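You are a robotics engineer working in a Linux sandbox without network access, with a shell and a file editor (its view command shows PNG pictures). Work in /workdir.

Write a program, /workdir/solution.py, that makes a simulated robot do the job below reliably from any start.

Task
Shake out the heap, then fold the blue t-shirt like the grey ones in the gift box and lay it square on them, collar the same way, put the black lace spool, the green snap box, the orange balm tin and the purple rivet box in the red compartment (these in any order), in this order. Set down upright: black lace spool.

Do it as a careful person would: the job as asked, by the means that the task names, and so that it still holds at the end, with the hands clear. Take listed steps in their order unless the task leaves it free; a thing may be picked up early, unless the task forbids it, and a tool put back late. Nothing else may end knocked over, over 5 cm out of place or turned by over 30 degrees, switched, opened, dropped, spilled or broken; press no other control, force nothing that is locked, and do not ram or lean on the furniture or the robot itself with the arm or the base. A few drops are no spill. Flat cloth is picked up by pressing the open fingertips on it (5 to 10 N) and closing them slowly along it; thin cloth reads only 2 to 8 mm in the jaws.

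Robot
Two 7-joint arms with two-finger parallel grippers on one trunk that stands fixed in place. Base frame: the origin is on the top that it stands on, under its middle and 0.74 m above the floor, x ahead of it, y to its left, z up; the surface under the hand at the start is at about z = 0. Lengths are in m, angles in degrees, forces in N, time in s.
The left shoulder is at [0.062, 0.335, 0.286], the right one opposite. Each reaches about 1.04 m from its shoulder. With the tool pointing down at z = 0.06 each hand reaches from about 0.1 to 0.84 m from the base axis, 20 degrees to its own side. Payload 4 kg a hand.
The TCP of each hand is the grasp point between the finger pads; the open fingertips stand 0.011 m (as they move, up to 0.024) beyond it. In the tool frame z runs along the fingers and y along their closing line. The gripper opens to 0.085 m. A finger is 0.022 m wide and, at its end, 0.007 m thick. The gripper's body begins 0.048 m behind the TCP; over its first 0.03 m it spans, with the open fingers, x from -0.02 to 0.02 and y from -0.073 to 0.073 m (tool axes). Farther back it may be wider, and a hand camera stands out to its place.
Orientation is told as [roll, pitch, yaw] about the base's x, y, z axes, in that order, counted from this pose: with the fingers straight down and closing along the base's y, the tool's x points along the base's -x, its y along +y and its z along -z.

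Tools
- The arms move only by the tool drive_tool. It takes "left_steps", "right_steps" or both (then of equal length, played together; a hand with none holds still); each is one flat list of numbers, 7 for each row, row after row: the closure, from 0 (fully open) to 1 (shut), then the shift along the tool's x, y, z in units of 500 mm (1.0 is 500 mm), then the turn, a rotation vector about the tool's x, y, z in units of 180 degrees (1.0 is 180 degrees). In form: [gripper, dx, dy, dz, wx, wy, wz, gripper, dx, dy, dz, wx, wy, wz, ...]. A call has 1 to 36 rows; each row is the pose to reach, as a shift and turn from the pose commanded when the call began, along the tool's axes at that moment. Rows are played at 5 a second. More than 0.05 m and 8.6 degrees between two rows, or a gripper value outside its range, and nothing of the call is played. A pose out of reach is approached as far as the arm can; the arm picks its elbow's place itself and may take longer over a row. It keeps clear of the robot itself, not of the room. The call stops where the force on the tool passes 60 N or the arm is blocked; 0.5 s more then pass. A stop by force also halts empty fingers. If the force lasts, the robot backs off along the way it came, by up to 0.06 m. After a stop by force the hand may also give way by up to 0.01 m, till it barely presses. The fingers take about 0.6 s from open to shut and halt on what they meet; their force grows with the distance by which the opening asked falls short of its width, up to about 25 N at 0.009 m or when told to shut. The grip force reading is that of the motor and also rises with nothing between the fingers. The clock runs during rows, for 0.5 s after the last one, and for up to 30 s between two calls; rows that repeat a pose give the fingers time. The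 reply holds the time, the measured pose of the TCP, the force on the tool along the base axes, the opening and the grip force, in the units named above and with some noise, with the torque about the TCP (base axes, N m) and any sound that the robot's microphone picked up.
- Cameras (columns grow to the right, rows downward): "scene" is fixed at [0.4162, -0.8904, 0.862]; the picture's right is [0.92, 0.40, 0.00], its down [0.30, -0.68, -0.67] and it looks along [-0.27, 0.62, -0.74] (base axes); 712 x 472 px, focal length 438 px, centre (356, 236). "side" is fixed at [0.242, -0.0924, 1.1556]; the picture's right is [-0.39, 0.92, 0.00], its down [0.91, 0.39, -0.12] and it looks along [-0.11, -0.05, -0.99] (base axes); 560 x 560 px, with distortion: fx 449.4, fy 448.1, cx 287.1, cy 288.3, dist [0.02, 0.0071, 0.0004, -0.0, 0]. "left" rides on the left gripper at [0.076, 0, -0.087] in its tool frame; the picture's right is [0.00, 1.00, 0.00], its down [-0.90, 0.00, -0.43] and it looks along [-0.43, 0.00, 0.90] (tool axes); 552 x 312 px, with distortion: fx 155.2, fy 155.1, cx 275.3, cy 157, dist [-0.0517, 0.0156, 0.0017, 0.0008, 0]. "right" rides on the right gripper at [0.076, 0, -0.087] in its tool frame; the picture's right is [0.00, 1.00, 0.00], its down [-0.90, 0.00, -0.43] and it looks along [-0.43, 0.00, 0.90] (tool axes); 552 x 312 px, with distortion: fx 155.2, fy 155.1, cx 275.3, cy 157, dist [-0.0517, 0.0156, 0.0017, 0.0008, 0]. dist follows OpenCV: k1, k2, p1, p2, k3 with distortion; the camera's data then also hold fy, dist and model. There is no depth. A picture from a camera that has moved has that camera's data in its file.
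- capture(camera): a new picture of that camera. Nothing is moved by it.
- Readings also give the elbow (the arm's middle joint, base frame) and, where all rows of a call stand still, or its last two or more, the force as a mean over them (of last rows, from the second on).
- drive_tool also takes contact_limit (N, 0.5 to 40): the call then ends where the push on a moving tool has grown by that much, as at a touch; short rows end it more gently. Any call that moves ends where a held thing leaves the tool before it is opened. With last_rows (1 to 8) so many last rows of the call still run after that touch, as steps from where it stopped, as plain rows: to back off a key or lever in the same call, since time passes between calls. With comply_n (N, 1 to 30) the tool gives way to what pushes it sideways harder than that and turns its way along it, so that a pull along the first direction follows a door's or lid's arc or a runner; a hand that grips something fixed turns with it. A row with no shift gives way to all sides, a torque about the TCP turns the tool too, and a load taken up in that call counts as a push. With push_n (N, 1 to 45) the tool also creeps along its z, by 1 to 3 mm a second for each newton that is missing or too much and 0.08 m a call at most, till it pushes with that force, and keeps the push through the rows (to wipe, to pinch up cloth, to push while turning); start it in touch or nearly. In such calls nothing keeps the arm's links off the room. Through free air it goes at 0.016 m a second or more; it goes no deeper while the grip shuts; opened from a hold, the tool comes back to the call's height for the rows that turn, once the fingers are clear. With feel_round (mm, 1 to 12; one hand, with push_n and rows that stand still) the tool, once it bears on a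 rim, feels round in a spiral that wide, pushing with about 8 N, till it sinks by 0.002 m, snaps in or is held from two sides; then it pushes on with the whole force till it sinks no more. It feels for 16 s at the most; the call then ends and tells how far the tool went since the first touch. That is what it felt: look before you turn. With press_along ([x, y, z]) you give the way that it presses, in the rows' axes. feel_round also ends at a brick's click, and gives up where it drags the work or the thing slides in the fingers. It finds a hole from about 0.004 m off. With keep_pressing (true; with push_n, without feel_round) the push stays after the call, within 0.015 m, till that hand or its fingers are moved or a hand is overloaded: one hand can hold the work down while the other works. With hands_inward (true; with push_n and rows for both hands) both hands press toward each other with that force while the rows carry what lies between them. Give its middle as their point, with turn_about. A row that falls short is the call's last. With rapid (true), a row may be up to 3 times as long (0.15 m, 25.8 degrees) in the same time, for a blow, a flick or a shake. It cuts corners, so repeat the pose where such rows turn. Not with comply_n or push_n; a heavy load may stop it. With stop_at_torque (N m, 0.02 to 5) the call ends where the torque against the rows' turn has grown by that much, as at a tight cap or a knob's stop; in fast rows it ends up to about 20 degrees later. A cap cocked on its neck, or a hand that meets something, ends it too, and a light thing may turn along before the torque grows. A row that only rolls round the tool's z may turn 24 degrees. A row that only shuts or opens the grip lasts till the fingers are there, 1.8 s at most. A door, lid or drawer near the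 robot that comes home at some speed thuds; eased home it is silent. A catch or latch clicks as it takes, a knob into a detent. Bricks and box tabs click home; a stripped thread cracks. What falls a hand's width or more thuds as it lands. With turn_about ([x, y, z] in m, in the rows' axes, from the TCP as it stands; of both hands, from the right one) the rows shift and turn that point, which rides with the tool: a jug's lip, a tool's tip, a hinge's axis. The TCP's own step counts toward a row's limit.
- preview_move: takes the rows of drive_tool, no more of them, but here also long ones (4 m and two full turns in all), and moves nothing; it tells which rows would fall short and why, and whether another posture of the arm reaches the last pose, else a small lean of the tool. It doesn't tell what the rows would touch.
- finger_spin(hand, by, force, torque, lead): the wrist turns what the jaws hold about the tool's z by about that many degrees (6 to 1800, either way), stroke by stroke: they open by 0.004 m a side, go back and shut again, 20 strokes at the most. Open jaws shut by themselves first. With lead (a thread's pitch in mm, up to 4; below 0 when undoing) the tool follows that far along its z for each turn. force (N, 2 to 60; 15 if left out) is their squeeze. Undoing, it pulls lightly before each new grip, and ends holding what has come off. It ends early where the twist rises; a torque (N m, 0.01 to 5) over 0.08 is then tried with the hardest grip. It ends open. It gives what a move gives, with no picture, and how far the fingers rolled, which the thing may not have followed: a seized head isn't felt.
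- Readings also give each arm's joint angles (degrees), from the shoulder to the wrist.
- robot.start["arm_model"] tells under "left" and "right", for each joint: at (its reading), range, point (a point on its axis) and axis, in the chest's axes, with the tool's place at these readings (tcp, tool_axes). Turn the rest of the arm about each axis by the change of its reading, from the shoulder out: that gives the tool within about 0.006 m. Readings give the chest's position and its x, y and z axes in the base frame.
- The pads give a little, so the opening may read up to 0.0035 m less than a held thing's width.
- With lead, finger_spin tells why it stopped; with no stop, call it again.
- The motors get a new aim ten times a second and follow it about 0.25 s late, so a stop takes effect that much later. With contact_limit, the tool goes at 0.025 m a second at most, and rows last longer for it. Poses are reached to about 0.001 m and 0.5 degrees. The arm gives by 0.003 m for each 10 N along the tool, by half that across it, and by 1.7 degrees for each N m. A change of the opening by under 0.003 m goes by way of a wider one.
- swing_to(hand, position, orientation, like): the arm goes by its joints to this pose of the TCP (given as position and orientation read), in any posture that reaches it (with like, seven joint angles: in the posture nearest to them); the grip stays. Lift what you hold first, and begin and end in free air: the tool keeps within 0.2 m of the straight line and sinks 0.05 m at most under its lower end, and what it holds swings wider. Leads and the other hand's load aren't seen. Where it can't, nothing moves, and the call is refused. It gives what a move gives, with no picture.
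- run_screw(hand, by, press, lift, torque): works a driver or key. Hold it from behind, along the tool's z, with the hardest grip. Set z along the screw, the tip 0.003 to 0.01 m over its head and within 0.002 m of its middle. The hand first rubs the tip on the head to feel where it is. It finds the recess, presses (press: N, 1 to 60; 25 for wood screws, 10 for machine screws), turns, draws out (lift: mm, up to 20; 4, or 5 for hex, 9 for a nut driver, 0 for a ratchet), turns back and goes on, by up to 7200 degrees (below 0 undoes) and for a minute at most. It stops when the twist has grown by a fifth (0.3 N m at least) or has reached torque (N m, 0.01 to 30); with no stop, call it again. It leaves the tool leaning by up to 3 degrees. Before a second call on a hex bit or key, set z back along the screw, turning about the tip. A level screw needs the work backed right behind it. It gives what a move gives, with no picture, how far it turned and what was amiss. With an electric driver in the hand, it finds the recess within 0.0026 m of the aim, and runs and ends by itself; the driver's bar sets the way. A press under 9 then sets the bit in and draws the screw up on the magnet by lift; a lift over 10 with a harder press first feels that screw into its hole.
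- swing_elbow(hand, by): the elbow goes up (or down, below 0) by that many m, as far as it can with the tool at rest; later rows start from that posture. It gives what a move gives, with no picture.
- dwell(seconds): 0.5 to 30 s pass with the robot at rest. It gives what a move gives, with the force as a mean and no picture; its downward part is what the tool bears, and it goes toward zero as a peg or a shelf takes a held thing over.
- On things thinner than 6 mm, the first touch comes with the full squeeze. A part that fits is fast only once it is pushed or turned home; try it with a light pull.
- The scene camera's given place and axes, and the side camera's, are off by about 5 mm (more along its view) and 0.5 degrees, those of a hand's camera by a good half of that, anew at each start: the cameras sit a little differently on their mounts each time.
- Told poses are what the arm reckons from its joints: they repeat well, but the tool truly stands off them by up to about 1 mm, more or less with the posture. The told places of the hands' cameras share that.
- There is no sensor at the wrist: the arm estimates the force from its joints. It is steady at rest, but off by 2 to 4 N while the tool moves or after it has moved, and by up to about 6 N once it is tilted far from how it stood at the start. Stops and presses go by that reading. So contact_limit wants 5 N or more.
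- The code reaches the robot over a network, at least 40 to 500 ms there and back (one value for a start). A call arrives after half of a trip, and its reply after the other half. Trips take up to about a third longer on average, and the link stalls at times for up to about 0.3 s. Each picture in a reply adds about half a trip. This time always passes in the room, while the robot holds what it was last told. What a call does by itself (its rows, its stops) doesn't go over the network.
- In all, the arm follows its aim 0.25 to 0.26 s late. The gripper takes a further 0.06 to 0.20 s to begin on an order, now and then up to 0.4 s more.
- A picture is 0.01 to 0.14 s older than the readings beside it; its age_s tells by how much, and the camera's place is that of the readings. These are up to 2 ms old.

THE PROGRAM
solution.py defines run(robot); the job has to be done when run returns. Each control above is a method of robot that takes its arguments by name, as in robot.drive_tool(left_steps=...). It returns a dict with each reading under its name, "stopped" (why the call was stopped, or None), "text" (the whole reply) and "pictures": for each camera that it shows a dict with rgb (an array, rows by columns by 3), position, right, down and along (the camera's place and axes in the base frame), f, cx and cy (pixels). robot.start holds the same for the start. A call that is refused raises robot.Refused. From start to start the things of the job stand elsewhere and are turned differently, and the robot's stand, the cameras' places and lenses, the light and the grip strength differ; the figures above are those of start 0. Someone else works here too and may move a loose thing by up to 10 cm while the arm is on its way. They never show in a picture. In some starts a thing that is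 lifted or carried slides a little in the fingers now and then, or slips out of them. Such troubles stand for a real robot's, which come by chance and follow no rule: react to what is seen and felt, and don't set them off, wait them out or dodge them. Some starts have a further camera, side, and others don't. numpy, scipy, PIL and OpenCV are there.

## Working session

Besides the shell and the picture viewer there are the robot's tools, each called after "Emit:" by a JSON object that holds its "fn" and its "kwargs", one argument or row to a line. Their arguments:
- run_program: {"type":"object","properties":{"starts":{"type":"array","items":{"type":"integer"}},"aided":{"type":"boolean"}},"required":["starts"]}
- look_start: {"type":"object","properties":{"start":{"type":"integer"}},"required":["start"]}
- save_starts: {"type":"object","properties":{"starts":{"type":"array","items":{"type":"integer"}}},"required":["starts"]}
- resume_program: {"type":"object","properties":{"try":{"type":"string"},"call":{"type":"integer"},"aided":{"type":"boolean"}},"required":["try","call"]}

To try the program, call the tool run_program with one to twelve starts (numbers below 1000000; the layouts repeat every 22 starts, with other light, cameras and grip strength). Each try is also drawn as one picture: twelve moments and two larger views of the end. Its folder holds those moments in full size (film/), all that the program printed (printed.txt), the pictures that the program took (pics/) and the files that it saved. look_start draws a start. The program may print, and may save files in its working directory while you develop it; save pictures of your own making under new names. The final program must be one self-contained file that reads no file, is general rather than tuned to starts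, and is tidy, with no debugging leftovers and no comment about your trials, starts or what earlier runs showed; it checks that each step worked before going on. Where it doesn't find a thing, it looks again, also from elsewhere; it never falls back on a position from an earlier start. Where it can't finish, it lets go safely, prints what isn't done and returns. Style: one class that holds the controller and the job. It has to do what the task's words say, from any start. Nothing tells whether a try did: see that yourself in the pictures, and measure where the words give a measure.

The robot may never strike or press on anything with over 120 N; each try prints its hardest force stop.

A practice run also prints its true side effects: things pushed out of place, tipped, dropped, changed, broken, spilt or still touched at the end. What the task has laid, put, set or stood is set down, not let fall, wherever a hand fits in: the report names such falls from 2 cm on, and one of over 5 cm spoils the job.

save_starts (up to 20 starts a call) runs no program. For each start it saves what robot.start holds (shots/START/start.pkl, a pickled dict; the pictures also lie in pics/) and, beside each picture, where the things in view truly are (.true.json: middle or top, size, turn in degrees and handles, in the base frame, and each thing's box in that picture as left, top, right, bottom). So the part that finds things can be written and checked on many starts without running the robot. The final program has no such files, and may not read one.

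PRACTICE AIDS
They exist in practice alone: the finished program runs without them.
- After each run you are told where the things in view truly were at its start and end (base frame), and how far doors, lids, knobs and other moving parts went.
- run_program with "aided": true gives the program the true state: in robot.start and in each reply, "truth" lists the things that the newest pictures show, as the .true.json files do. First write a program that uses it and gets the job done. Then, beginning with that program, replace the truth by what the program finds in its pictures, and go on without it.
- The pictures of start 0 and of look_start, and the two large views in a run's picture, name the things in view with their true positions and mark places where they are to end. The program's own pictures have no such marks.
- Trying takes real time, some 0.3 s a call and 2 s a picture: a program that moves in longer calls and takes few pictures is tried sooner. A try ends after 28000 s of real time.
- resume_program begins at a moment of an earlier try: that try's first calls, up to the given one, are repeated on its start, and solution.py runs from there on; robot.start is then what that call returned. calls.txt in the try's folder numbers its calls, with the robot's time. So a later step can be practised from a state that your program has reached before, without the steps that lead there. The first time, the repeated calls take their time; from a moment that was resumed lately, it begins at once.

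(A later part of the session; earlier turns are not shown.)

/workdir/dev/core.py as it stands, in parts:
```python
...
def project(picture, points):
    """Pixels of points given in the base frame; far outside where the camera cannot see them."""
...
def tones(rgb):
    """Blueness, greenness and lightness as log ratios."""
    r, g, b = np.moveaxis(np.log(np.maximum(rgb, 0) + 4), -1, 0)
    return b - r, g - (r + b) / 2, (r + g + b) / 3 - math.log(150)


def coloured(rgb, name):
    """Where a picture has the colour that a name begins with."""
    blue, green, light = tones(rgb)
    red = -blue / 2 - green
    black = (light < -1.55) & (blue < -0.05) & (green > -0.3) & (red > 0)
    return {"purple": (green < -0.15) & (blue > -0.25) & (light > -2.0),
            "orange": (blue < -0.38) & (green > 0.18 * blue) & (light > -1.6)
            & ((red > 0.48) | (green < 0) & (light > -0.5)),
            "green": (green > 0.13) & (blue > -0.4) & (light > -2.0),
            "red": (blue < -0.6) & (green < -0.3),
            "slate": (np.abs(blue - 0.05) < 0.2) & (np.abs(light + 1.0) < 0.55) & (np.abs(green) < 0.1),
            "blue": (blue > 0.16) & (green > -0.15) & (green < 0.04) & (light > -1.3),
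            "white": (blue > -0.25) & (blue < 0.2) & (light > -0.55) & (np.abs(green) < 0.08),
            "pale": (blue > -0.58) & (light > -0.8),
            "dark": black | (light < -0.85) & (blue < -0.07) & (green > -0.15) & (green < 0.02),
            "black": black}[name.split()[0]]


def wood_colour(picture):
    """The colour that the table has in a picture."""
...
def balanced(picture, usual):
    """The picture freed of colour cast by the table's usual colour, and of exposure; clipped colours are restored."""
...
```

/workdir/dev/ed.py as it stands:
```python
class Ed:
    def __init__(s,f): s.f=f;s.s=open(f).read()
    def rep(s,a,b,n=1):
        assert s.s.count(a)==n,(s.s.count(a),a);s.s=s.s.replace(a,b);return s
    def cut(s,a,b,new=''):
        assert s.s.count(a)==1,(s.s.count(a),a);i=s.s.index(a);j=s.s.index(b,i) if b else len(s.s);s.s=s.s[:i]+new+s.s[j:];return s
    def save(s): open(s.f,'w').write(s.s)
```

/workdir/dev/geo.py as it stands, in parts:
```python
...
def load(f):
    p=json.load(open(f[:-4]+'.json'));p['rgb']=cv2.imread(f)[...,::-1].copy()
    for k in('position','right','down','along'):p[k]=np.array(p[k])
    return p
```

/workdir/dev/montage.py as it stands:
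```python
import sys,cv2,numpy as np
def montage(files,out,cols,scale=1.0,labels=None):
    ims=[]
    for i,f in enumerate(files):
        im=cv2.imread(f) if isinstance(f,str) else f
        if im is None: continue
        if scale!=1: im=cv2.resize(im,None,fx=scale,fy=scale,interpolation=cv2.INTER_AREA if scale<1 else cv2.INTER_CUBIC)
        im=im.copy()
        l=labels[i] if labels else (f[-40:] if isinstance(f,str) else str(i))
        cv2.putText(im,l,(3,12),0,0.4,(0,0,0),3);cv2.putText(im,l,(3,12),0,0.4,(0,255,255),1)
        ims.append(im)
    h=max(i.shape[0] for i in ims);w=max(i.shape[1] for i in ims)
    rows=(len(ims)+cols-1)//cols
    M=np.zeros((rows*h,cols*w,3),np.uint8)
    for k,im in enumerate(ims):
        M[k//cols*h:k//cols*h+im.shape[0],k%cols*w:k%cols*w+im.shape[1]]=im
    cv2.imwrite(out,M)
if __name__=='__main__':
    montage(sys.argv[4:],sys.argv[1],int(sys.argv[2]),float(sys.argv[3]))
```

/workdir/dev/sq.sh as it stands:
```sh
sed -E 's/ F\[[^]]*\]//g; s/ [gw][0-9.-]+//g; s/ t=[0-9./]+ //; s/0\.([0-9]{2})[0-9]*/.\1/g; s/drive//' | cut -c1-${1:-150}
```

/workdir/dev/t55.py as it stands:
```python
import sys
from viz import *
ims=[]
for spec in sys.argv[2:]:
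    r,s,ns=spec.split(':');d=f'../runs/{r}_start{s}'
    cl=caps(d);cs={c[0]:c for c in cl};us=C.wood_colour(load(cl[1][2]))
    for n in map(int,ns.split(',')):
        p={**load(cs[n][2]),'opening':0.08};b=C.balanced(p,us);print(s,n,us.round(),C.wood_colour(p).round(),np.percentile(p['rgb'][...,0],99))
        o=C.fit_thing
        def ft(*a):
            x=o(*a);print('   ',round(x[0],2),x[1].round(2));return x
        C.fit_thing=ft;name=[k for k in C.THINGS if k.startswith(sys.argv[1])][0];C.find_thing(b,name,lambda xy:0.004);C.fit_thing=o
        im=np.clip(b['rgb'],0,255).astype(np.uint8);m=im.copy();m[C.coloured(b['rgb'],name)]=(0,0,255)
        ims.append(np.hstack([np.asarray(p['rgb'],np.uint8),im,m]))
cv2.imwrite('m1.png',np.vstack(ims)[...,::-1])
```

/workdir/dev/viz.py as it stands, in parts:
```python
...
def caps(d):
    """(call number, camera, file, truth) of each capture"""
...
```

View /workdir/dev/m1.png

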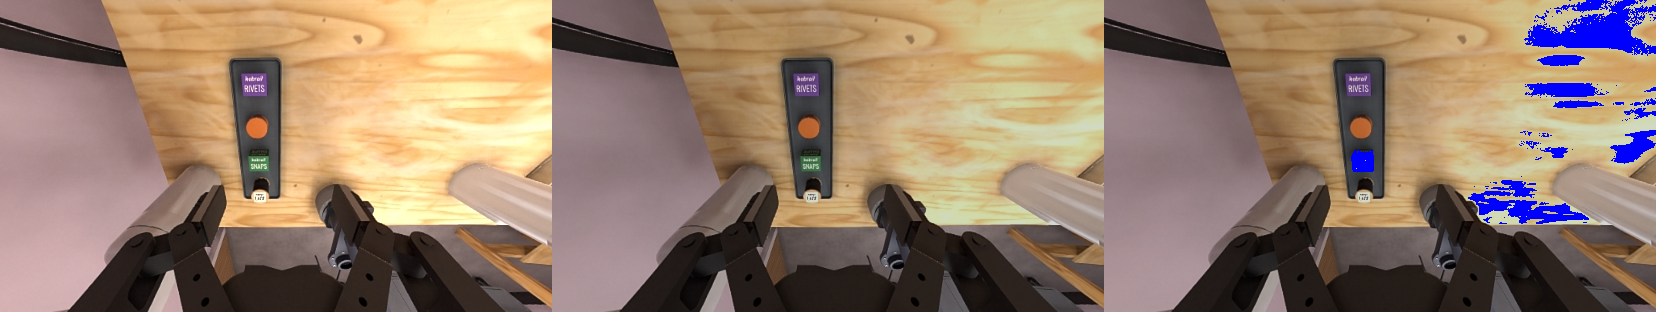

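```bash
cd /workdir/dev; python3 - <<'E'
from ed import Ed
e=Ed('core.py')
e.rep('''"green": (green > 0.13) & (blue > -0.4) & (light > -2.0),''','''"green": (green > 0.13) & (blue > -0.4) & (light > -2.0) & (light < 0.1),''').save()
E
python3 t55.py green 015:81:410; time python3 t49.py 014,015 . 2>&1 | tail -40 | sh sq.sh 400
```

```text
81 410 [229. 178. 122.] [241. 187. 128.] 255.0
    0.91 [0.12 0.18 2.66 0.  ]
557 old None 40 new None 11
014 64 85 b None .34,-.52,90
014 64 89 b None .34,-.52,90
014 64 91 b .29,-.57,0 .34,-.52,90
014 64 95 b None .34,-.52,90
014 64 97 b None .34,-.52,90
014 64 101 b None .34,-.52,90
014 64 105 b None .34,-.52,90
014 64 107 b None .34,-.52,90
014 64 111 b None .34,-.52,90
014 64 115 b None .34,-.52,90
014 64 129 b None .34,-.52,90
014 64 133 b None .34,-.52,90
014 64 137 b None .34,-.52,90
014 64 141 b None .34,-.52,90
014 64 145 b None .34,-.52,90
014 64 149 b None .34,-.52,90
014 64 151 b .29,-.56,0 .34,-.52,90
014 64 155 b None .34,-.52,90
014 64 159 b None .34,-.52,90
014 64 161 b .29,-.57,0 .34,-.52,90
014 64 183 b None .30,-.50,90
014 64 187 b None .30,-.50,90
014 66 206 g .23,-.48,0 .23,-.48,0
014 77 139 g .23,-.51,0 .23,-.51,0
015 81 410 g -.03,-.28,0 .12,.18,0
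none: 14-36/131b 14-36/133b 14-39/171b 15-82/171b 15-82/185b 15-82/190b 15-82/201b 15-82/217b 15-82/222b 15-82/236b 15-83/227b
real	3m3.732s
user	5m1.441s
sys	0m19.767s
```

```bash
cd /workdir/dev; python3 t55.py black 015:82:171,190 015:83:227; grep -E "^(SPOT black|#22[3-9])" ../runs/015_start83/log.txt | cut -c1-110 | head -14
```

```text
82 171 [139. 145. 115.] [140. 145. 115.] 180.0
82 190 [139. 145. 115.] [148. 154. 122.] 194.0
83 227 [191. 150. 108.] [176. 139.  99.] 233.0
SPOT black lace spool [0.059, 0.185, 28.181, 0.0]
#223 cap right [[0.253, -0.546, 0.051], [0.232, -0.643, 0.048], [0.189, -0.535, 0.07], [0.159, -0.598, 0.053]]
SPOT black lace spool [0.059, 0.186, 15.791, 0.0]
#224 drive t=503.7/1999  | r [0.0619 0.1855 0.1086] [0 -20 0] F[-0.8 -1.4 1.4] w0.0772 g0.0 q[64 45 -25 86 -3 
#225 cap right [[0.253, -0.546, 0.051], [0.232, -0.643, 0.048], [0.189, -0.535, 0.07], [0.159, -0.598, 0.053]]
SPOT black lace spool [0.099, 0.187, 47.625, 0.0]
#226 drive t=506.1/2002  | r [0.1014 0.1873 0.1083] [0 -15 0] F[-1.0 0.6 0.8] w0.0772 g0.1 q[64 44 -22 85 0 55
#227 cap right [[0.253, -0.546, 0.051], [0.232, -0.643, 0.048], [0.189, -0.535, 0.07], [0.159, -0.598, 0.053]]
SPOT black lace spool None
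#228 drive t=508.1/2005  | r [0.1734 0.1498 0.2308] [0 0 0] F[-0.7 -0.4 0.5] w0.085 g0.1 q[67 29 -16 83 8 68 -
#229 cap right [[0.253, -0.546, 0.051], [0.232, -0.643, 0.048], [0.189, -0.535, 0.07], [0.159, -0.598, 0.053]]
SPOT black lace spool [0.156, 0.189, 17.079, 0.0]
SPOT black lace spool [0.155, 0.189, 2.872, 0.0]
SPOT black lace spool [0.343, -0.512, 12.193, 0.0]
```

View /workdir/dev/m1.png

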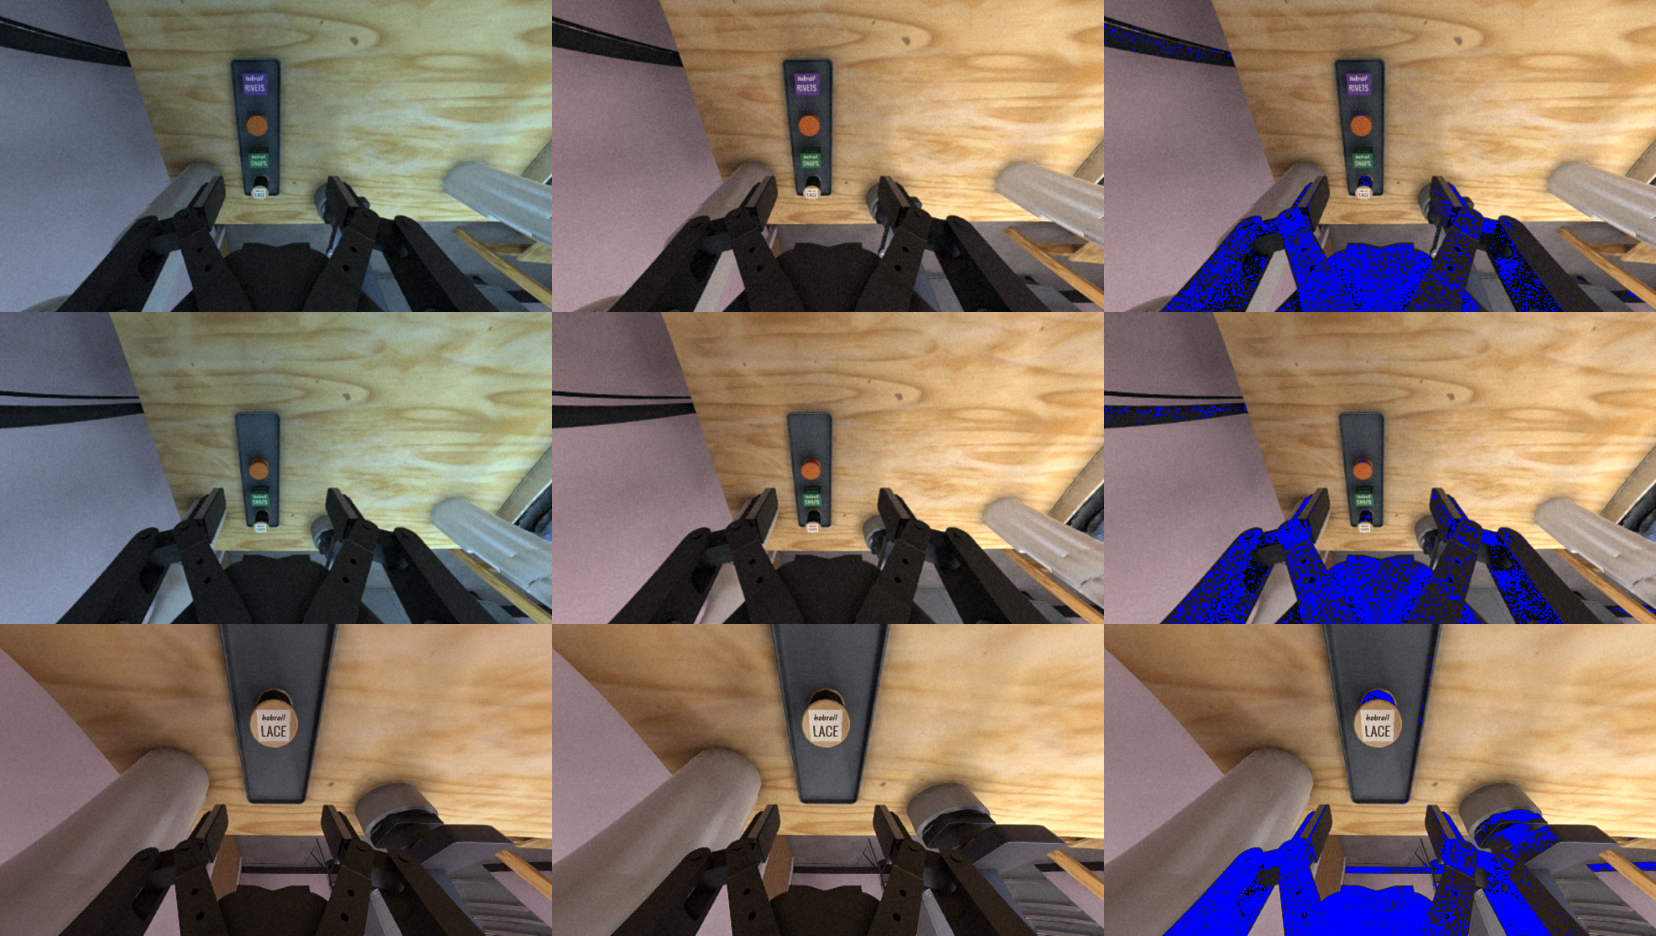

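```bash
cd /workdir/dev; cat > t56.py <<'E'
from viz import *
ims=[]
for r,s,n in (('015',82,171),('015',82,236),('015',81,410),('015',78,0),('015',79,0),('015',84,0),('015',85,0),('015',86,0),('015',87,0),('015',88,0),('015',89,0)):
    d=f'../runs/{r}_start{s}';cl=caps(d);cs={c[0]:c for c in cl};us=C.wood_colour(load(cl[1][2]))
    if not n: n=int(re.search(r'#(\d+) cap right.*\nSPOT',open(d+'/log.txt').read()).group(1))
    b=C.balanced({**load(cs[n][2]),'opening':0.08},us);o=[]
    for P in ([0.072,0.185,0.03],[0.144,0.185,0.02],[0.09,0.21,0.004]):
        u,v=C.project(b,P).round().astype(int);px=b['rgb'][v-2:v+3,u-3:u+4].reshape(-1,3);t=np.array(C.tones(px))
        o.append(f'{np.median(t,1).round(2)}±{t.std(1)[:2].round(2)}')
    print(s,*o)
    u,v=C.project(b,[0.09,0.185,0.03]).round().astype(int);ims.append(cv2.resize(np.clip(b['rgb'][v-35:v+30,u-25:u+25]*2,0,255).astype(np.uint8),None,fx=3,fy=3,interpolation=0))
cv2.imwrite('m1.png',np.hstack(ims)[...,::-1])
E
python3 t56.py | sh sq.sh;  grep -E -B3 "^SPOT black.*\[" ../runs/015_start82/log.txt | cut -c1-90 | head -12
```

```text
82 [-.17 -.01 -2.22]±[.24 .11] [ .06  .28 -1.48]±[.17 .15] [ .18  .02 -0.9 ]±[.06 0.1 ]
82 [-.47  .03 -1.07]±[0.2  .06] [-.11 -.05 -.76]±[.02 .02] [ .14 -.01 -.91]±[.03 .03]
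#237 drive t=547.9/2311  | r [0.439 -0.301 0.22] [0 0 0] F[0.8 -0.2 -0.6] w0.0848 g0.1 q[-
#238 drive t=551.1/2314  | r [0.1922 0.149 0.2314] [0 0 0] F[1.5 0.6 -0.6] w0.0848 g0.0 q[
#239 cap right [[0.229, -0.509, 0.047], [0.177, -0.642, 0.064], [0.236, -0.648, 0.06], [0.
SPOT black lace spool [0.063, 0.184, -1.777, 0.0]
#240 drive t=554.4/2318  | r [0.066 0.1826 0.1103] [0 -20 0] F[2.2 0.1 0.7] w0.0769 g0.1 q
#241 cap right [[0.229, -0.509, 0.047], [0.177, -0.642, 0.064], [0.236, -0.648, 0.06], [0.
SPOT black lace spool [0.058, 0.184, 21.221, 0.0]
--
BOX [0.307, -0.569, 5.906] [0.063, 0.24] [0.131, -0.588, 5.906] [0.227, 0.205]
#252 drive t=579.6/2343  | r [0.3622 -0.4864 0.2308] [0 0 0] F[1.8 -0.2 -0.2] w0.0851 g0.0
#253 cap right [[0.229, -0.509, 0.047], [0.177, -0.642, 0.064], [0.236, -0.648, 0.06], [0.
SPOT black lace spool [0.301, -0.485, 15.258, 0.0]Traceback (most recent call last):
  File "/workdir/dev/t56.py", line 11, in <module>
    u,v=C.project(b,[0.09,0.185,0.03]).round().astype(int);ims.append(cv2.resize(np.clip(b['rgb'][v-35:v+30,u-25:u+25]*2,0,255).astype(np.uint8),None,fx=3,fy=3,interpolation=0))
                                                                      ~~~~~~~~~~^^^^^^^^^^^^^^^^^^^^^^^^^^^^^^^^^^^^^^^^^^^^^^^^^^^^^^^^^^^^^^^^^^^^^^^^^^^^^^^^^^^^^^^^^^^^^^^^
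cv2.error: OpenCV(4.12.0) /io/opencv/modules/imgproc/src/resize.cpp:4208: error: (-215:Assertion failed) !ssize.empty() in function 'resize'
```

View /workdir/dev/m1.png

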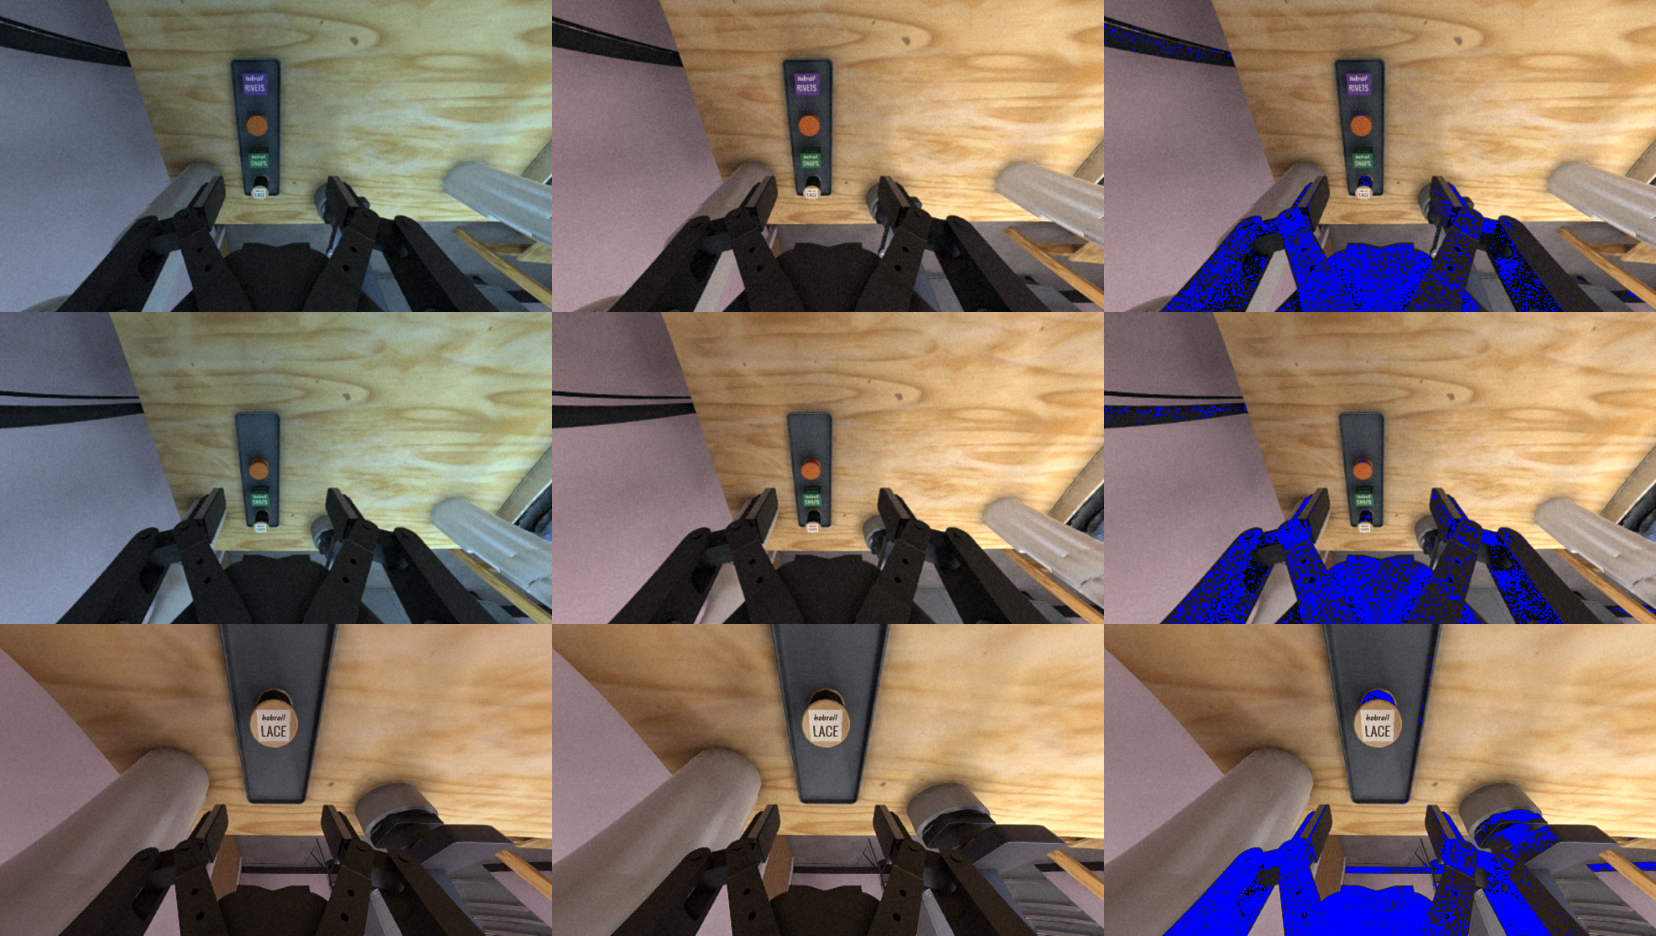

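```bash
cd /workdir/dev; python3 t49.py 013,014,015 black > a.txt 2>&1; python3 - <<'E'
from ed import Ed
e=Ed('core.py')
e.rep('''(green > -0.3) & (red > 0)
''','''(green > -0.3) & (red > 0) | (light < -1.95) & (np.abs(green) < 0.16)
''').save()
E
python3 t49.py 013,014,015 black > b.txt 2>&1; diff a.txt b.txt | sh sq.sh 500
```

```text
1c1
< 284 old None 67 new None 23
---
> 284 old None 67 new None 20
27c27,30
< none: 13-66/268b 13-66/272b 13-66/276b 13-66/280b 13-66/284b 13-66/299b 13-66/303b 13-66/307b 13-66/311b 13-66/315b 13-66/319b 13-66/323b 14-36/131b 14-36/133b 14-39/171b 15-82/171b 15-82/185b 15-82/190b 15-82/201b 15-82/217b 15-82/222b 15-82/236b 15-83/227b
---
> 015 82 171 b None .06,.18,0
> 015 82 190 b None .06,.18,0
> 015 82 222 b None .06,.18,0
> none: 13-66/268b 13-66/272b 13-66/276b 13-66/280b 13-66/284b 13-66/299b 13-66/303b 13-66/307b 13-66/311b 13-66/315b 13-66/319b 13-66/323b 14-36/131b 14-36/133b 14-39/171b 15-82/185b 15-82/201b 15-82/217b 15-82/236b 15-83/227b
```

```bash
cd /workdir/dev; python3 mkfinal.py; cd ..; python3 -c "import solution"; grep -nE "note|show\(|snap\(|truth|open\(" solution.py; cp solution.py dev/final_016.py
```

```text
1556 lines; long: 0
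```

Emit:
{"fn": "run_program", "kwargs": {
  "starts": [90,91,92,93,94,95,96,97,98,99,100,101],
  "aided": false
}}

```text
start 90: the program ran to its end; ended at 1086 s after 407 calls; force stops 0; side effects: none; picture: runs/016_start90/film.png
truly, at the start (base frame, m): blue t-shirt middle [0.142, -0.157, 0.03], its own corners (two of the hem, then the upper outer ends) [[0.086, -0.1, 0.002], [0.118, -0.176, 0.005], [0.088, -0.225, 0.001], [0.139, -0.052, 0.001]], the middle of its top edge [0.214, -0.228, 0.009], 18% lying open; black lace spool middle [0.055, 0.185, 0.029], turned -90.0 degrees; red compartment top [0.294, -0.616, 0.004], turned -108.0 degrees; green snap box middle [0.127, 0.185, 0.022], turned -90.0 degrees; orange balm tin middle [0.199, 0.185, 0.021], turned -90.0 degrees; purple rivet box middle [0.271, 0.185, 0.022], turned -90.0 degrees
truly, at the end (base frame, m): blue t-shirt middle [0.114, -0.568, 0.059], its own corners (two of the hem, then the upper outer ends) [[0.248, -0.527, 0.051], [0.191, -0.665, 0.05], [0.148, -0.582, 0.071], [0.145, -0.583, 0.058]], the middle of its top edge [0.226, -0.61, 0.047], 29% lying open; black lace spool middle [0.323, -0.536, 0.029], turned -108.0 degrees; red compartment top [0.296, -0.616, 0.004], turned -108.0 degrees; green snap box middle [0.309, -0.592, 0.022], turned -107.0 degrees; orange balm tin middle [0.288, -0.646, 0.021], turned -109.0 degrees; purple rivet box middle [0.273, -0.698, 0.022], turned -108.0 degrees

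start 91: the program ran to its end; ended at 844 s after 300 calls; force stops 0; side effects: none; picture: runs/016_start91/film.png
truly, at the start (base frame, m): blue t-shirt middle [0.152, -0.155, 0.03], its own corners (two of the hem, then the upper outer ends) [[0.218, -0.109, 0.002], [0.137, -0.128, 0.005], [0.094, -0.091, 0.001], [0.256, -0.17, 0.001]], the middle of its top edge [0.07, -0.214, 0.009], 18% lying open; black lace spool middle [0.055, 0.185, 0.029], turned -90.0 degrees; red compartment top [0.305, -0.552, 0.004], turned -94.0 degrees; green snap box middle [0.127, 0.185, 0.022], turned -90.0 degrees; orange balm tin middle [0.199, 0.185, 0.021], turned -90.0 degrees; purple rivet box middle [0.271, 0.185, 0.022], turned -90.0 degrees; gift tray middle [0.163, 0.185, 0.007], turned -90.0 degrees
truly, at the end (base frame, m): blue t-shirt middle [0.124, -0.544, 0.06], its own corners (two of the hem, then the upper outer ends) [[0.208, -0.517, 0.052], [0.215, -0.626, 0.047], [0.166, -0.525, 0.066], [0.152, -0.589, 0.063]], the middle of its top edge [0.251, -0.553, 0.029], 28% lying open; black lace spool middle [0.308, -0.466, 0.029], turned -94.0 degrees; red compartment top [0.303, -0.552, 0.004], turned -94.0 degrees; green snap box middle [0.308, -0.524, 0.022], turned -94.0 degrees; orange balm tin middle [0.303, -0.58, 0.021], turned -94.0 degrees; purple rivet box middle [0.297, -0.637, 0.022], turned -94.0 degrees

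start 92: the program ran to its end; ended at 634 s after 271 calls; force stops 0; side effects: none; picture: runs/016_start92/film.png
truly, at the start (base frame, m): blue t-shirt middle [0.152, -0.155, 0.03], its own corners (two of the hem, then the upper outer ends) [[0.22, -0.111, 0.002], [0.138, -0.128, 0.005], [0.097, -0.088, 0.001], [0.255, -0.174, 0.001]], the middle of its top edge [0.068, -0.211, 0.009], 18% lying open; black lace spool middle [0.055, 0.185, 0.029], turned -90.0 degrees; red compartment top [0.307, -0.58, 0.004], turned -87.0 degrees; green snap box middle [0.127, 0.185, 0.022], turned -90.0 degrees; orange balm tin middle [0.199, 0.185, 0.021], turned -90.0 degrees; purple rivet box middle [0.271, 0.185, 0.022], turned -90.0 degrees; gift tray middle [0.163, 0.185, 0.007], turned -90.0 degrees
truly, at the end (base frame, m): blue t-shirt middle [0.124, -0.591, 0.058], its own corners (two of the hem, then the upper outer ends) [[0.212, -0.547, 0.051], [0.217, -0.646, 0.051], [0.168, -0.574, 0.065], [0.152, -0.611, 0.058]], the middle of its top edge [0.255, -0.589, 0.031], 29% lying open; black lace spool middle [0.3, -0.494, 0.029], turned -88.0 degrees; red compartment top [0.306, -0.579, 0.004], turned -87.0 degrees; green snap box middle [0.305, -0.55, 0.022], turned -87.0 degrees; orange balm tin middle [0.307, -0.606, 0.021], turned -94.0 degrees; purple rivet box middle [0.313, -0.663, 0.022], turned -86.0 degrees

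start 93: the program ran to its end; ended at 821 s after 325 calls; force stops 0; side effects: none; picture: runs/016_start93/film.png
truly, at the start (base frame, m): blue t-shirt middle [0.154, -0.157, 0.03], its own corners (two of the hem, then the upper outer ends) [[0.234, -0.151, 0.002], [0.155, -0.127, 0.005], [0.137, -0.073, 0.001], [0.236, -0.223, 0.001]], the middle of its top edge [0.053, -0.167, 0.009], 17% lying open; black lace spool middle [0.055, 0.185, 0.029], turned -90.0 degrees; red compartment top [0.294, -0.592, 0.004], turned -95.0 degrees; green snap box middle [0.127, 0.185, 0.022], turned -90.0 degrees; orange balm tin middle [0.199, 0.185, 0.021], turned -90.0 degrees; purple rivet box middle [0.271, 0.185, 0.022], turned -90.0 degrees
truly, at the end (base frame, m): blue t-shirt middle [0.095, -0.582, 0.059], its own corners (two of the hem, then the upper outer ends) [[0.207, -0.545, 0.051], [0.197, -0.651, 0.051], [0.14, -0.55, 0.063], [0.146, -0.53, 0.063]], the middle of its top edge [0.214, -0.595, 0.047], 27% lying open; black lace spool middle [0.292, -0.505, 0.029], turned -83.0 degrees; red compartment top [0.286, -0.593, 0.004], turned -95.0 degrees; green snap box middle [0.289, -0.566, 0.022], turned -95.0 degrees; orange balm tin middle [0.282, -0.625, 0.021], turned -94.0 degrees; purple rivet box middle [0.278, -0.681, 0.022], turned -94.0 degrees

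start 94: the program ran to its end; ended at 1006 s after 403 calls; force stops 0; side effects: none; picture: runs/016_start94/film.png
truly, at the start (base frame, m): blue t-shirt middle [0.154, -0.157, 0.03], its own corners (two of the hem, then the upper outer ends) [[0.234, -0.148, 0.002], [0.153, -0.127, 0.005], [0.133, -0.073, 0.001], [0.238, -0.219, 0.001]], the middle of its top edge [0.054, -0.171, 0.009], 17% lying open; black lace spool middle [0.055, 0.185, 0.029], turned -90.0 degrees; red compartment top [0.311, -0.612, 0.004], turned -104.0 degrees; green snap box middle [0.127, 0.185, 0.022], turned -90.0 degrees; orange balm tin middle [0.199, 0.185, 0.021], turned -90.0 degrees; purple rivet box middle [0.271, 0.185, 0.022], turned -90.0 degrees; cream gift box middle [0.17, -0.578, 0.015], turned -104.0 degrees; folded grey t-shirt middle [0.133, -0.568, 0.035], turned -103.0 degrees; folded grey t-shirt middle [0.135, -0.574, 0.014], turned -104.0 degrees
truly, at the end (base frame, m): blue t-shirt middle [0.13, -0.57, 0.06], its own corners (two of the hem, then the upper outer ends) [[0.263, -0.527, 0.044], [0.203, -0.64, 0.049], [0.18, -0.553, 0.07], [0.199, -0.571, 0.055]], the middle of its top edge [0.252, -0.593, 0.046], 27% lying open; black lace spool middle [0.337, -0.529, 0.029], turned -103.0 degrees; red compartment top [0.313, -0.612, 0.004], turned -103.0 degrees; green snap box middle [0.322, -0.585, 0.022], turned -104.0 degrees; orange balm tin middle [0.313, -0.641, 0.021], turned -103.0 degrees; purple rivet box middle [0.3, -0.698, 0.022], turned -102.0 degrees

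start 95: the program ran to its end; ended at 770 s after 305 calls; force stops 0; side effects: none; picture: runs/016_start95/film.png
truly, at the start (base frame, m): blue t-shirt middle [0.15, -0.154, 0.03], its own corners (two of the hem, then the upper outer ends) [[0.197, -0.089, 0.002], [0.127, -0.133, 0.005], [0.074, -0.112, 0.001], [0.253, -0.134, 0.001]], the middle of its top edge [0.092, -0.237, 0.009], 18% lying open; black lace spool middle [0.055, 0.185, 0.029], turned -90.0 degrees; red compartment top [0.287, -0.581, 0.004], turned -98.0 degrees; green snap box middle [0.127, 0.185, 0.022], turned -90.0 degrees; orange balm tin middle [0.199, 0.185, 0.021], turned -90.0 degrees; purple rivet box middle [0.271, 0.185, 0.022], turned -90.0 degrees; gift tray middle [0.163, 0.185, 0.007], turned -90.0 degrees
truly, at the end (base frame, m): blue t-shirt middle [0.104, -0.56, 0.059], its own corners (two of the hem, then the upper outer ends) [[0.211, -0.519, 0.052], [0.182, -0.628, 0.053], [0.157, -0.516, 0.072], [0.131, -0.604, 0.055]], the middle of its top edge [0.227, -0.572, 0.037], 27% lying open; black lace spool middle [0.298, -0.496, 0.029], turned -98.0 degrees; red compartment top [0.285, -0.581, 0.004], turned -98.0 degrees; green snap box middle [0.287, -0.554, 0.022], turned -98.0 degrees; orange balm tin middle [0.281, -0.611, 0.021], turned -97.0 degrees; purple rivet box middle [0.272, -0.664, 0.022], turned -98.0 degrees

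start 96: the program ran to its end; ended at 616 s after 255 calls; force stops 0; side effects: none; picture: runs/016_start96/film.png
truly, at the start (base frame, m): blue t-shirt middle [0.15, -0.154, 0.03], its own corners (two of the hem, then the upper outer ends) [[0.198, -0.089, 0.002], [0.127, -0.133, 0.005], [0.075, -0.111, 0.001], [0.253, -0.135, 0.001]], the middle of its top edge [0.091, -0.236, 0.009], 18% lying open; black lace spool middle [0.055, 0.185, 0.029], turned -90.0 degrees; red compartment top [0.283, -0.575, 0.004], turned -96.0 degrees; green snap box middle [0.127, 0.185, 0.022], turned -90.0 degrees; orange balm tin middle [0.199, 0.185, 0.021], turned -90.0 degrees; purple rivet box middle [0.271, 0.185, 0.022], turned -90.0 degrees; gift tray middle [0.163, 0.185, 0.007], turned -90.0 degrees
truly, at the end (base frame, m): blue t-shirt middle [0.085, -0.553, 0.059], its own corners (two of the hem, then the upper outer ends) [[0.172, -0.525, 0.051], [0.176, -0.613, 0.051], [0.14, -0.519, 0.071], [0.11, -0.592, 0.057]], the middle of its top edge [0.215, -0.572, 0.045], 28% lying open; black lace spool middle [0.29, -0.491, 0.029], turned -81.0 degrees; red compartment top [0.277, -0.575, 0.004], turned -96.0 degrees; green snap box middle [0.284, -0.548, 0.022], turned -95.0 degrees; orange balm tin middle [0.274, -0.601, 0.021], turned -82.0 degrees; purple rivet box middle [0.269, -0.659, 0.022], turned -96.0 degrees

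start 97: the program ran to its end; ended at 778 s after 318 calls; force stops 0; side effects: none; picture: runs/016_start97/film.png
truly, at the start (base frame, m): blue t-shirt middle [0.142, -0.157, 0.03], its own corners (two of the hem, then the upper outer ends) [[0.089, -0.097, 0.002], [0.117, -0.175, 0.005], [0.085, -0.222, 0.001], [0.145, -0.052, 0.001]], the middle of its top edge [0.211, -0.231, 0.009], 18% lying open; black lace spool middle [0.055, 0.185, 0.029], turned -90.0 degrees; red compartment top [0.31, -0.542, 0.004], turned -78.0 degrees; green snap box middle [0.127, 0.185, 0.022], turned -90.0 degrees; orange balm tin middle [0.199, 0.185, 0.021], turned -90.0 degrees; purple rivet box middle [0.271, 0.185, 0.022], turned -90.0 degrees
truly, at the end (base frame, m): blue t-shirt middle [0.12, -0.585, 0.06], its own corners (two of the hem, then the upper outer ends) [[0.185, -0.499, 0.052], [0.238, -0.644, 0.048], [0.173, -0.546, 0.065], [0.159, -0.564, 0.053]], the middle of its top edge [0.244, -0.558, 0.047], 29% lying open; black lace spool middle [0.291, -0.457, 0.029], turned -79.0 degrees; red compartment top [0.306, -0.542, 0.004], turned -79.0 degrees; green snap box middle [0.298, -0.514, 0.022], turned -79.0 degrees; orange balm tin middle [0.31, -0.569, 0.021], turned -78.0 degrees; purple rivet box middle [0.321, -0.625, 0.022], turned -78.0 degrees

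start 98: the program ran to its end; ended at 2145 s after 733 calls; force stops 0; side effects: none; picture: runs/016_start98/film.png
truly, at the start (base frame, m): blue t-shirt middle [0.152, -0.155, 0.03], its own corners (two of the hem, then the upper outer ends) [[0.221, -0.113, 0.002], [0.139, -0.127, 0.005], [0.098, -0.087, 0.001], [0.255, -0.176, 0.001]], the middle of its top edge [0.067, -0.209, 0.009], 18% lying open; black lace spool middle [0.055, 0.185, 0.029], turned -90.0 degrees; red compartment top [0.312, -0.549, 0.004], turned -76.0 degrees; green snap box middle [0.127, 0.185, 0.022], turned -90.0 degrees; orange balm tin middle [0.199, 0.185, 0.021], turned -90.0 degrees; purple rivet box middle [0.271, 0.185, 0.022], turned -90.0 degrees; gift tray middle [0.163, 0.185, 0.007], turned -90.0 degrees
truly, at the end (base frame, m): blue t-shirt middle [0.121, -0.598, 0.058], its own corners (two of the hem, then the upper outer ends) [[0.233, -0.526, 0.054], [0.242, -0.646, 0.055], [0.166, -0.567, 0.067], [0.136, -0.616, 0.053]], the middle of its top edge [0.239, -0.55, 0.051], 29% lying open; black lace spool middle [0.286, -0.467, 0.029], turned -75.0 degrees; red compartment top [0.306, -0.549, 0.004], turned -76.0 degrees; green snap box middle [0.301, -0.523, 0.022], turned -76.0 degrees; orange balm tin middle [0.312, -0.577, 0.021], turned -76.0 degrees; purple rivet box middle [0.328, -0.632, 0.022], turned -76.0 degrees
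A step failed: the shirt could not be spread flat

start 99: the program ran to its end; ended at 651 s after 242 calls; force stops 0; side effects: none; picture: runs/016_start99/film.png
truly, at the start (base frame, m): blue t-shirt middle [0.143, -0.156, 0.03], its own corners (two of the hem, then the upper outer ends) [[0.101, -0.087, 0.002], [0.115, -0.169, 0.005], [0.075, -0.209, 0.001], [0.165, -0.053, 0.001]], the middle of its top edge [0.197, -0.241, 0.009], 17% lying open; black lace spool middle [0.055, 0.185, 0.029], turned -90.0 degrees; red compartment top [0.27, -0.574, 0.004], turned -89.0 degrees; green snap box middle [0.127, 0.185, 0.022], turned -90.0 degrees; orange balm tin middle [0.199, 0.185, 0.021], turned -90.0 degrees; purple rivet box middle [0.271, 0.185, 0.022], turned -90.0 degrees; gift tray middle [0.163, 0.185, 0.007], turned -90.0 degrees
truly, at the end (base frame, m): blue t-shirt middle [0.091, -0.571, 0.063], its own corners (two of the hem, then the upper outer ends) [[0.197, -0.507, 0.047], [0.161, -0.617, 0.055], [0.162, -0.602, 0.067], [0.138, -0.595, 0.068]], the middle of its top edge [0.21, -0.553, 0.042], 27% lying open; black lace spool middle [0.268, -0.488, 0.029], turned -88.0 degrees; red compartment top [0.272, -0.573, 0.004], turned -89.0 degrees; green snap box middle [0.274, -0.544, 0.022], turned -89.0 degrees; orange balm tin middle [0.275, -0.6, 0.023], turned 179.0 degrees; purple rivet box middle [0.271, -0.655, 0.022], turned -89.0 degrees

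start 100: the program ran to its end; ended at 2064 s after 783 calls; force stops 0; side effects: none; picture: runs/016_start100/film.png
truly, at the start (base frame, m): blue t-shirt middle [0.141, -0.161, 0.03], its own corners (two of the hem, then the upper outer ends) [[0.063, -0.143, 0.002], [0.131, -0.19, 0.005], [0.133, -0.247, 0.001], [0.083, -0.074, 0.001]], the middle of its top edge [0.24, -0.181, 0.009], 18% lying open; black lace spool middle [0.055, 0.185, 0.029], turned -90.0 degrees; red compartment top [0.319, -0.537, 0.004], turned -78.0 degrees; green snap box middle [0.127, 0.185, 0.022], turned -90.0 degrees; orange balm tin middle [0.199, 0.185, 0.021], turned -90.0 degrees; purple rivet box middle [0.271, 0.185, 0.022], turned -90.0 degrees; gift tray middle [0.163, 0.185, 0.007], turned -90.0 degrees
truly, at the end (base frame, m): blue t-shirt middle [0.119, -0.59, 0.059], its own corners (two of the hem, then the upper outer ends) [[0.227, -0.493, 0.053], [0.224, -0.602, 0.068], [0.13, -0.549, 0.057], [0.159, -0.593, 0.052]], the middle of its top edge [0.238, -0.577, 0.049], 27% lying open; black lace spool middle [0.298, -0.458, 0.029], turned -77.0 degrees; red compartment top [0.317, -0.538, 0.004], turned -78.0 degrees; green snap box middle [0.311, -0.514, 0.022], turned -77.0 degrees; orange balm tin middle [0.323, -0.57, 0.021], turned -66.0 degrees; purple rivet box middle [0.337, -0.626, 0.022], turned -77.0 degrees

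start 101: the program ran to its end; ended at 713 s after 278 calls; force stops 0; side effects: none; picture: runs/016_start101/film.png
truly, at the start (base frame, m): blue t-shirt middle [0.153, -0.164, 0.03], its own corners (two of the hem, then the upper outer ends) [[0.2, -0.229, 0.002], [0.18, -0.149, 0.005], [0.217, -0.106, 0.001], [0.139, -0.268, 0.001]], the middle of its top edge [0.093, -0.083, 0.009], 17% lying open; black lace spool middle [0.055, 0.185, 0.029], turned -90.0 degrees; red compartment top [0.303, -0.572, 0.004], turned -95.0 degrees; green snap box middle [0.127, 0.185, 0.022], turned -90.0 degrees; orange balm tin middle [0.199, 0.185, 0.021], turned -90.0 degrees; purple rivet box middle [0.271, 0.185, 0.022], turned -90.0 degrees; gift tray middle [0.163, 0.185, 0.007], turned -90.0 degrees
truly, at the end (base frame, m): blue t-shirt middle [0.116, -0.556, 0.061], its own corners (two of the hem, then the upper outer ends) [[0.236, -0.505, 0.05], [0.185, -0.606, 0.053], [0.141, -0.546, 0.066], [0.117, -0.577, 0.058]], the middle of its top edge [0.245, -0.571, 0.042], 29% lying open; black lace spool middle [0.313, -0.488, 0.029], turned -95.0 degrees; red compartment top [0.303, -0.572, 0.004], turned -95.0 degrees; green snap box middle [0.306, -0.546, 0.022], turned -95.0 degrees; orange balm tin middle [0.302, -0.603, 0.021], turned -97.0 degrees; purple rivet box middle [0.297, -0.656, 0.022], turned -95.0 degrees
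```

```bash
cd /workdir/dev; ls ../runs/016_start99 ../runs/016_start99/film; ls ../runs/016_start99/pics | tail -3; cat geo.py montage.py | head -40; head ../runs/016_*/printed.txt | tr '\n' ' ' | cut -c1-700
```

```text
../runs/016_start99:
calls.txt
film
film.png
pics
printed.txt
solution.py

../runs/016_start99/film:
00_0s.png
01_32s.png
02_62s.png
03_85s.png
04_120s.png
05_167s.png
06_226s.png
07_291s.png
08_371s.png
09_437s.png
10_551s.png
11_651s.png
279_right.png
282_right.json
282_right.png
import numpy as np,cv2,pickle,json
def project(p,P):
    P=np.asarray(P,float)-np.asarray(p['position'])
    z=P@np.asarray(p['along']);x=P@np.asarray(p['right'])/z;y=P@np.asarray(p['down'])/z
    if 'dist' in p:
        k1,k2,p1,p2,k3=p['dist'];r=x*x+y*y;s=1+k1*r+k2*r*r+k3*r**3
        x,y=x*s+2*p1*x*y+p2*(r+2*x*x),y*s+p1*(r+2*y*y)+2*p2*x*y
    u=p['f']*x+p['cx'];v=p.get('fy',p['f'])*y+p['cy']
    u=np.where(z>0.01,u,-1e4);v=np.where(z>0.01,v,-1e4)
    return np.stack([u,v],-1)
def top(p,x0=-0.15,x1=0.7,y0=-0.9,y1=0.5,res=0.001,z=0,grid=False):
    xs=np.arange(x1,x0,-res);ys=np.arange(y1,y0,-res)
    X,Y=np.meshgrid(xs,ys,indexing='ij')
    uv=project(p,np.stack([X,Y,np.full_like(X,z)],-1)).astype(np.float32)
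    im=cv2.remap(np.ascontiguousarray(p['rgb'][...,::-1]),uv[...,0],uv[...,1],cv2.INTER_CUBIC)
    if grid:
        for x in np.arange(np.ceil(x0*10),x1*10):
            r=int((x1-x/10)/res);cv2.line(im,(0,r),(im.shape[1],r),(0,255,0),1);cv2.putText(im,'%.1f'%(x/10),(0,r),0,0.4,(0,255,255),1)
        for y in np.arange(np.ceil(y0*10),y1*10):
            c=int((y1-y/10)/res);cv2.line(im,(c,0),(c,im.shape[0]),(0,255,0),1);cv2.putText(im,'%.1f'%(y/10),(c,10),0,0.4,(0,255,255),1)
    return im
def load(f):
    p=json.load(open(f[:-4]+'.json'));p['rgb']=cv2.imread(f)[...,::-1].copy()
    for k in('position','right','down','along'):p[k]=np.array(p[k])
    return p
import sys,cv2,numpy as np
def montage(files,out,cols,scale=1.0,labels=None):
    ims=[]
    for i,f in enumerate(files):
        im=cv2.imread(f) if isinstance(f,str) else f
        if im is None: continue
        if scale!=1: im=cv2.resize(im,None,fx=scale,fy=scale,interpolation=cv2.INTER_AREA if scale<1 else cv2.INTER_CUBIC)
        im=im.copy()
        l=labels[i] if labels else (f[-40:] if isinstance(f,str) else str(i))
        cv2.putText(im,l,(3,12),0,0.4,(0,0,0),3);cv2.putText(im,l,(3,12),0,0.4,(0,255,255),1)
        ims.append(im)
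    h=max(i.shape[0] for i in ims);w=max(i.shape[1] for i in ims)
    rows=(len(ims)+cols-1)//cols
    M=np.zeros((rows*h,cols*w,3),np.uint8)
    for k,im in enumerate(ims):
==> ../runs/016_start100/printed.txt <==  ==> ../runs/016_start101/printed.txt <==  ==> ../runs/016_start90/printed.txt <==  ==> ../runs/016_start91/printed.txt <==  ==> ../runs/016_start92/printed.txt <==  ==> ../runs/016_start93/printed.txt <==  ==> ../runs/016_start94/printed.txt <==  ==> ../runs/016_start95/printed.txt <==  ==> ../runs/016_start96/printed.txt <==  ==> ../runs/016_start97/printed.txt <==  ==> ../runs/016_start98/printed.txt <== A step failed: the shirt could not be spread flat  ==> ../runs/016_start99/printed.txt <== 
```

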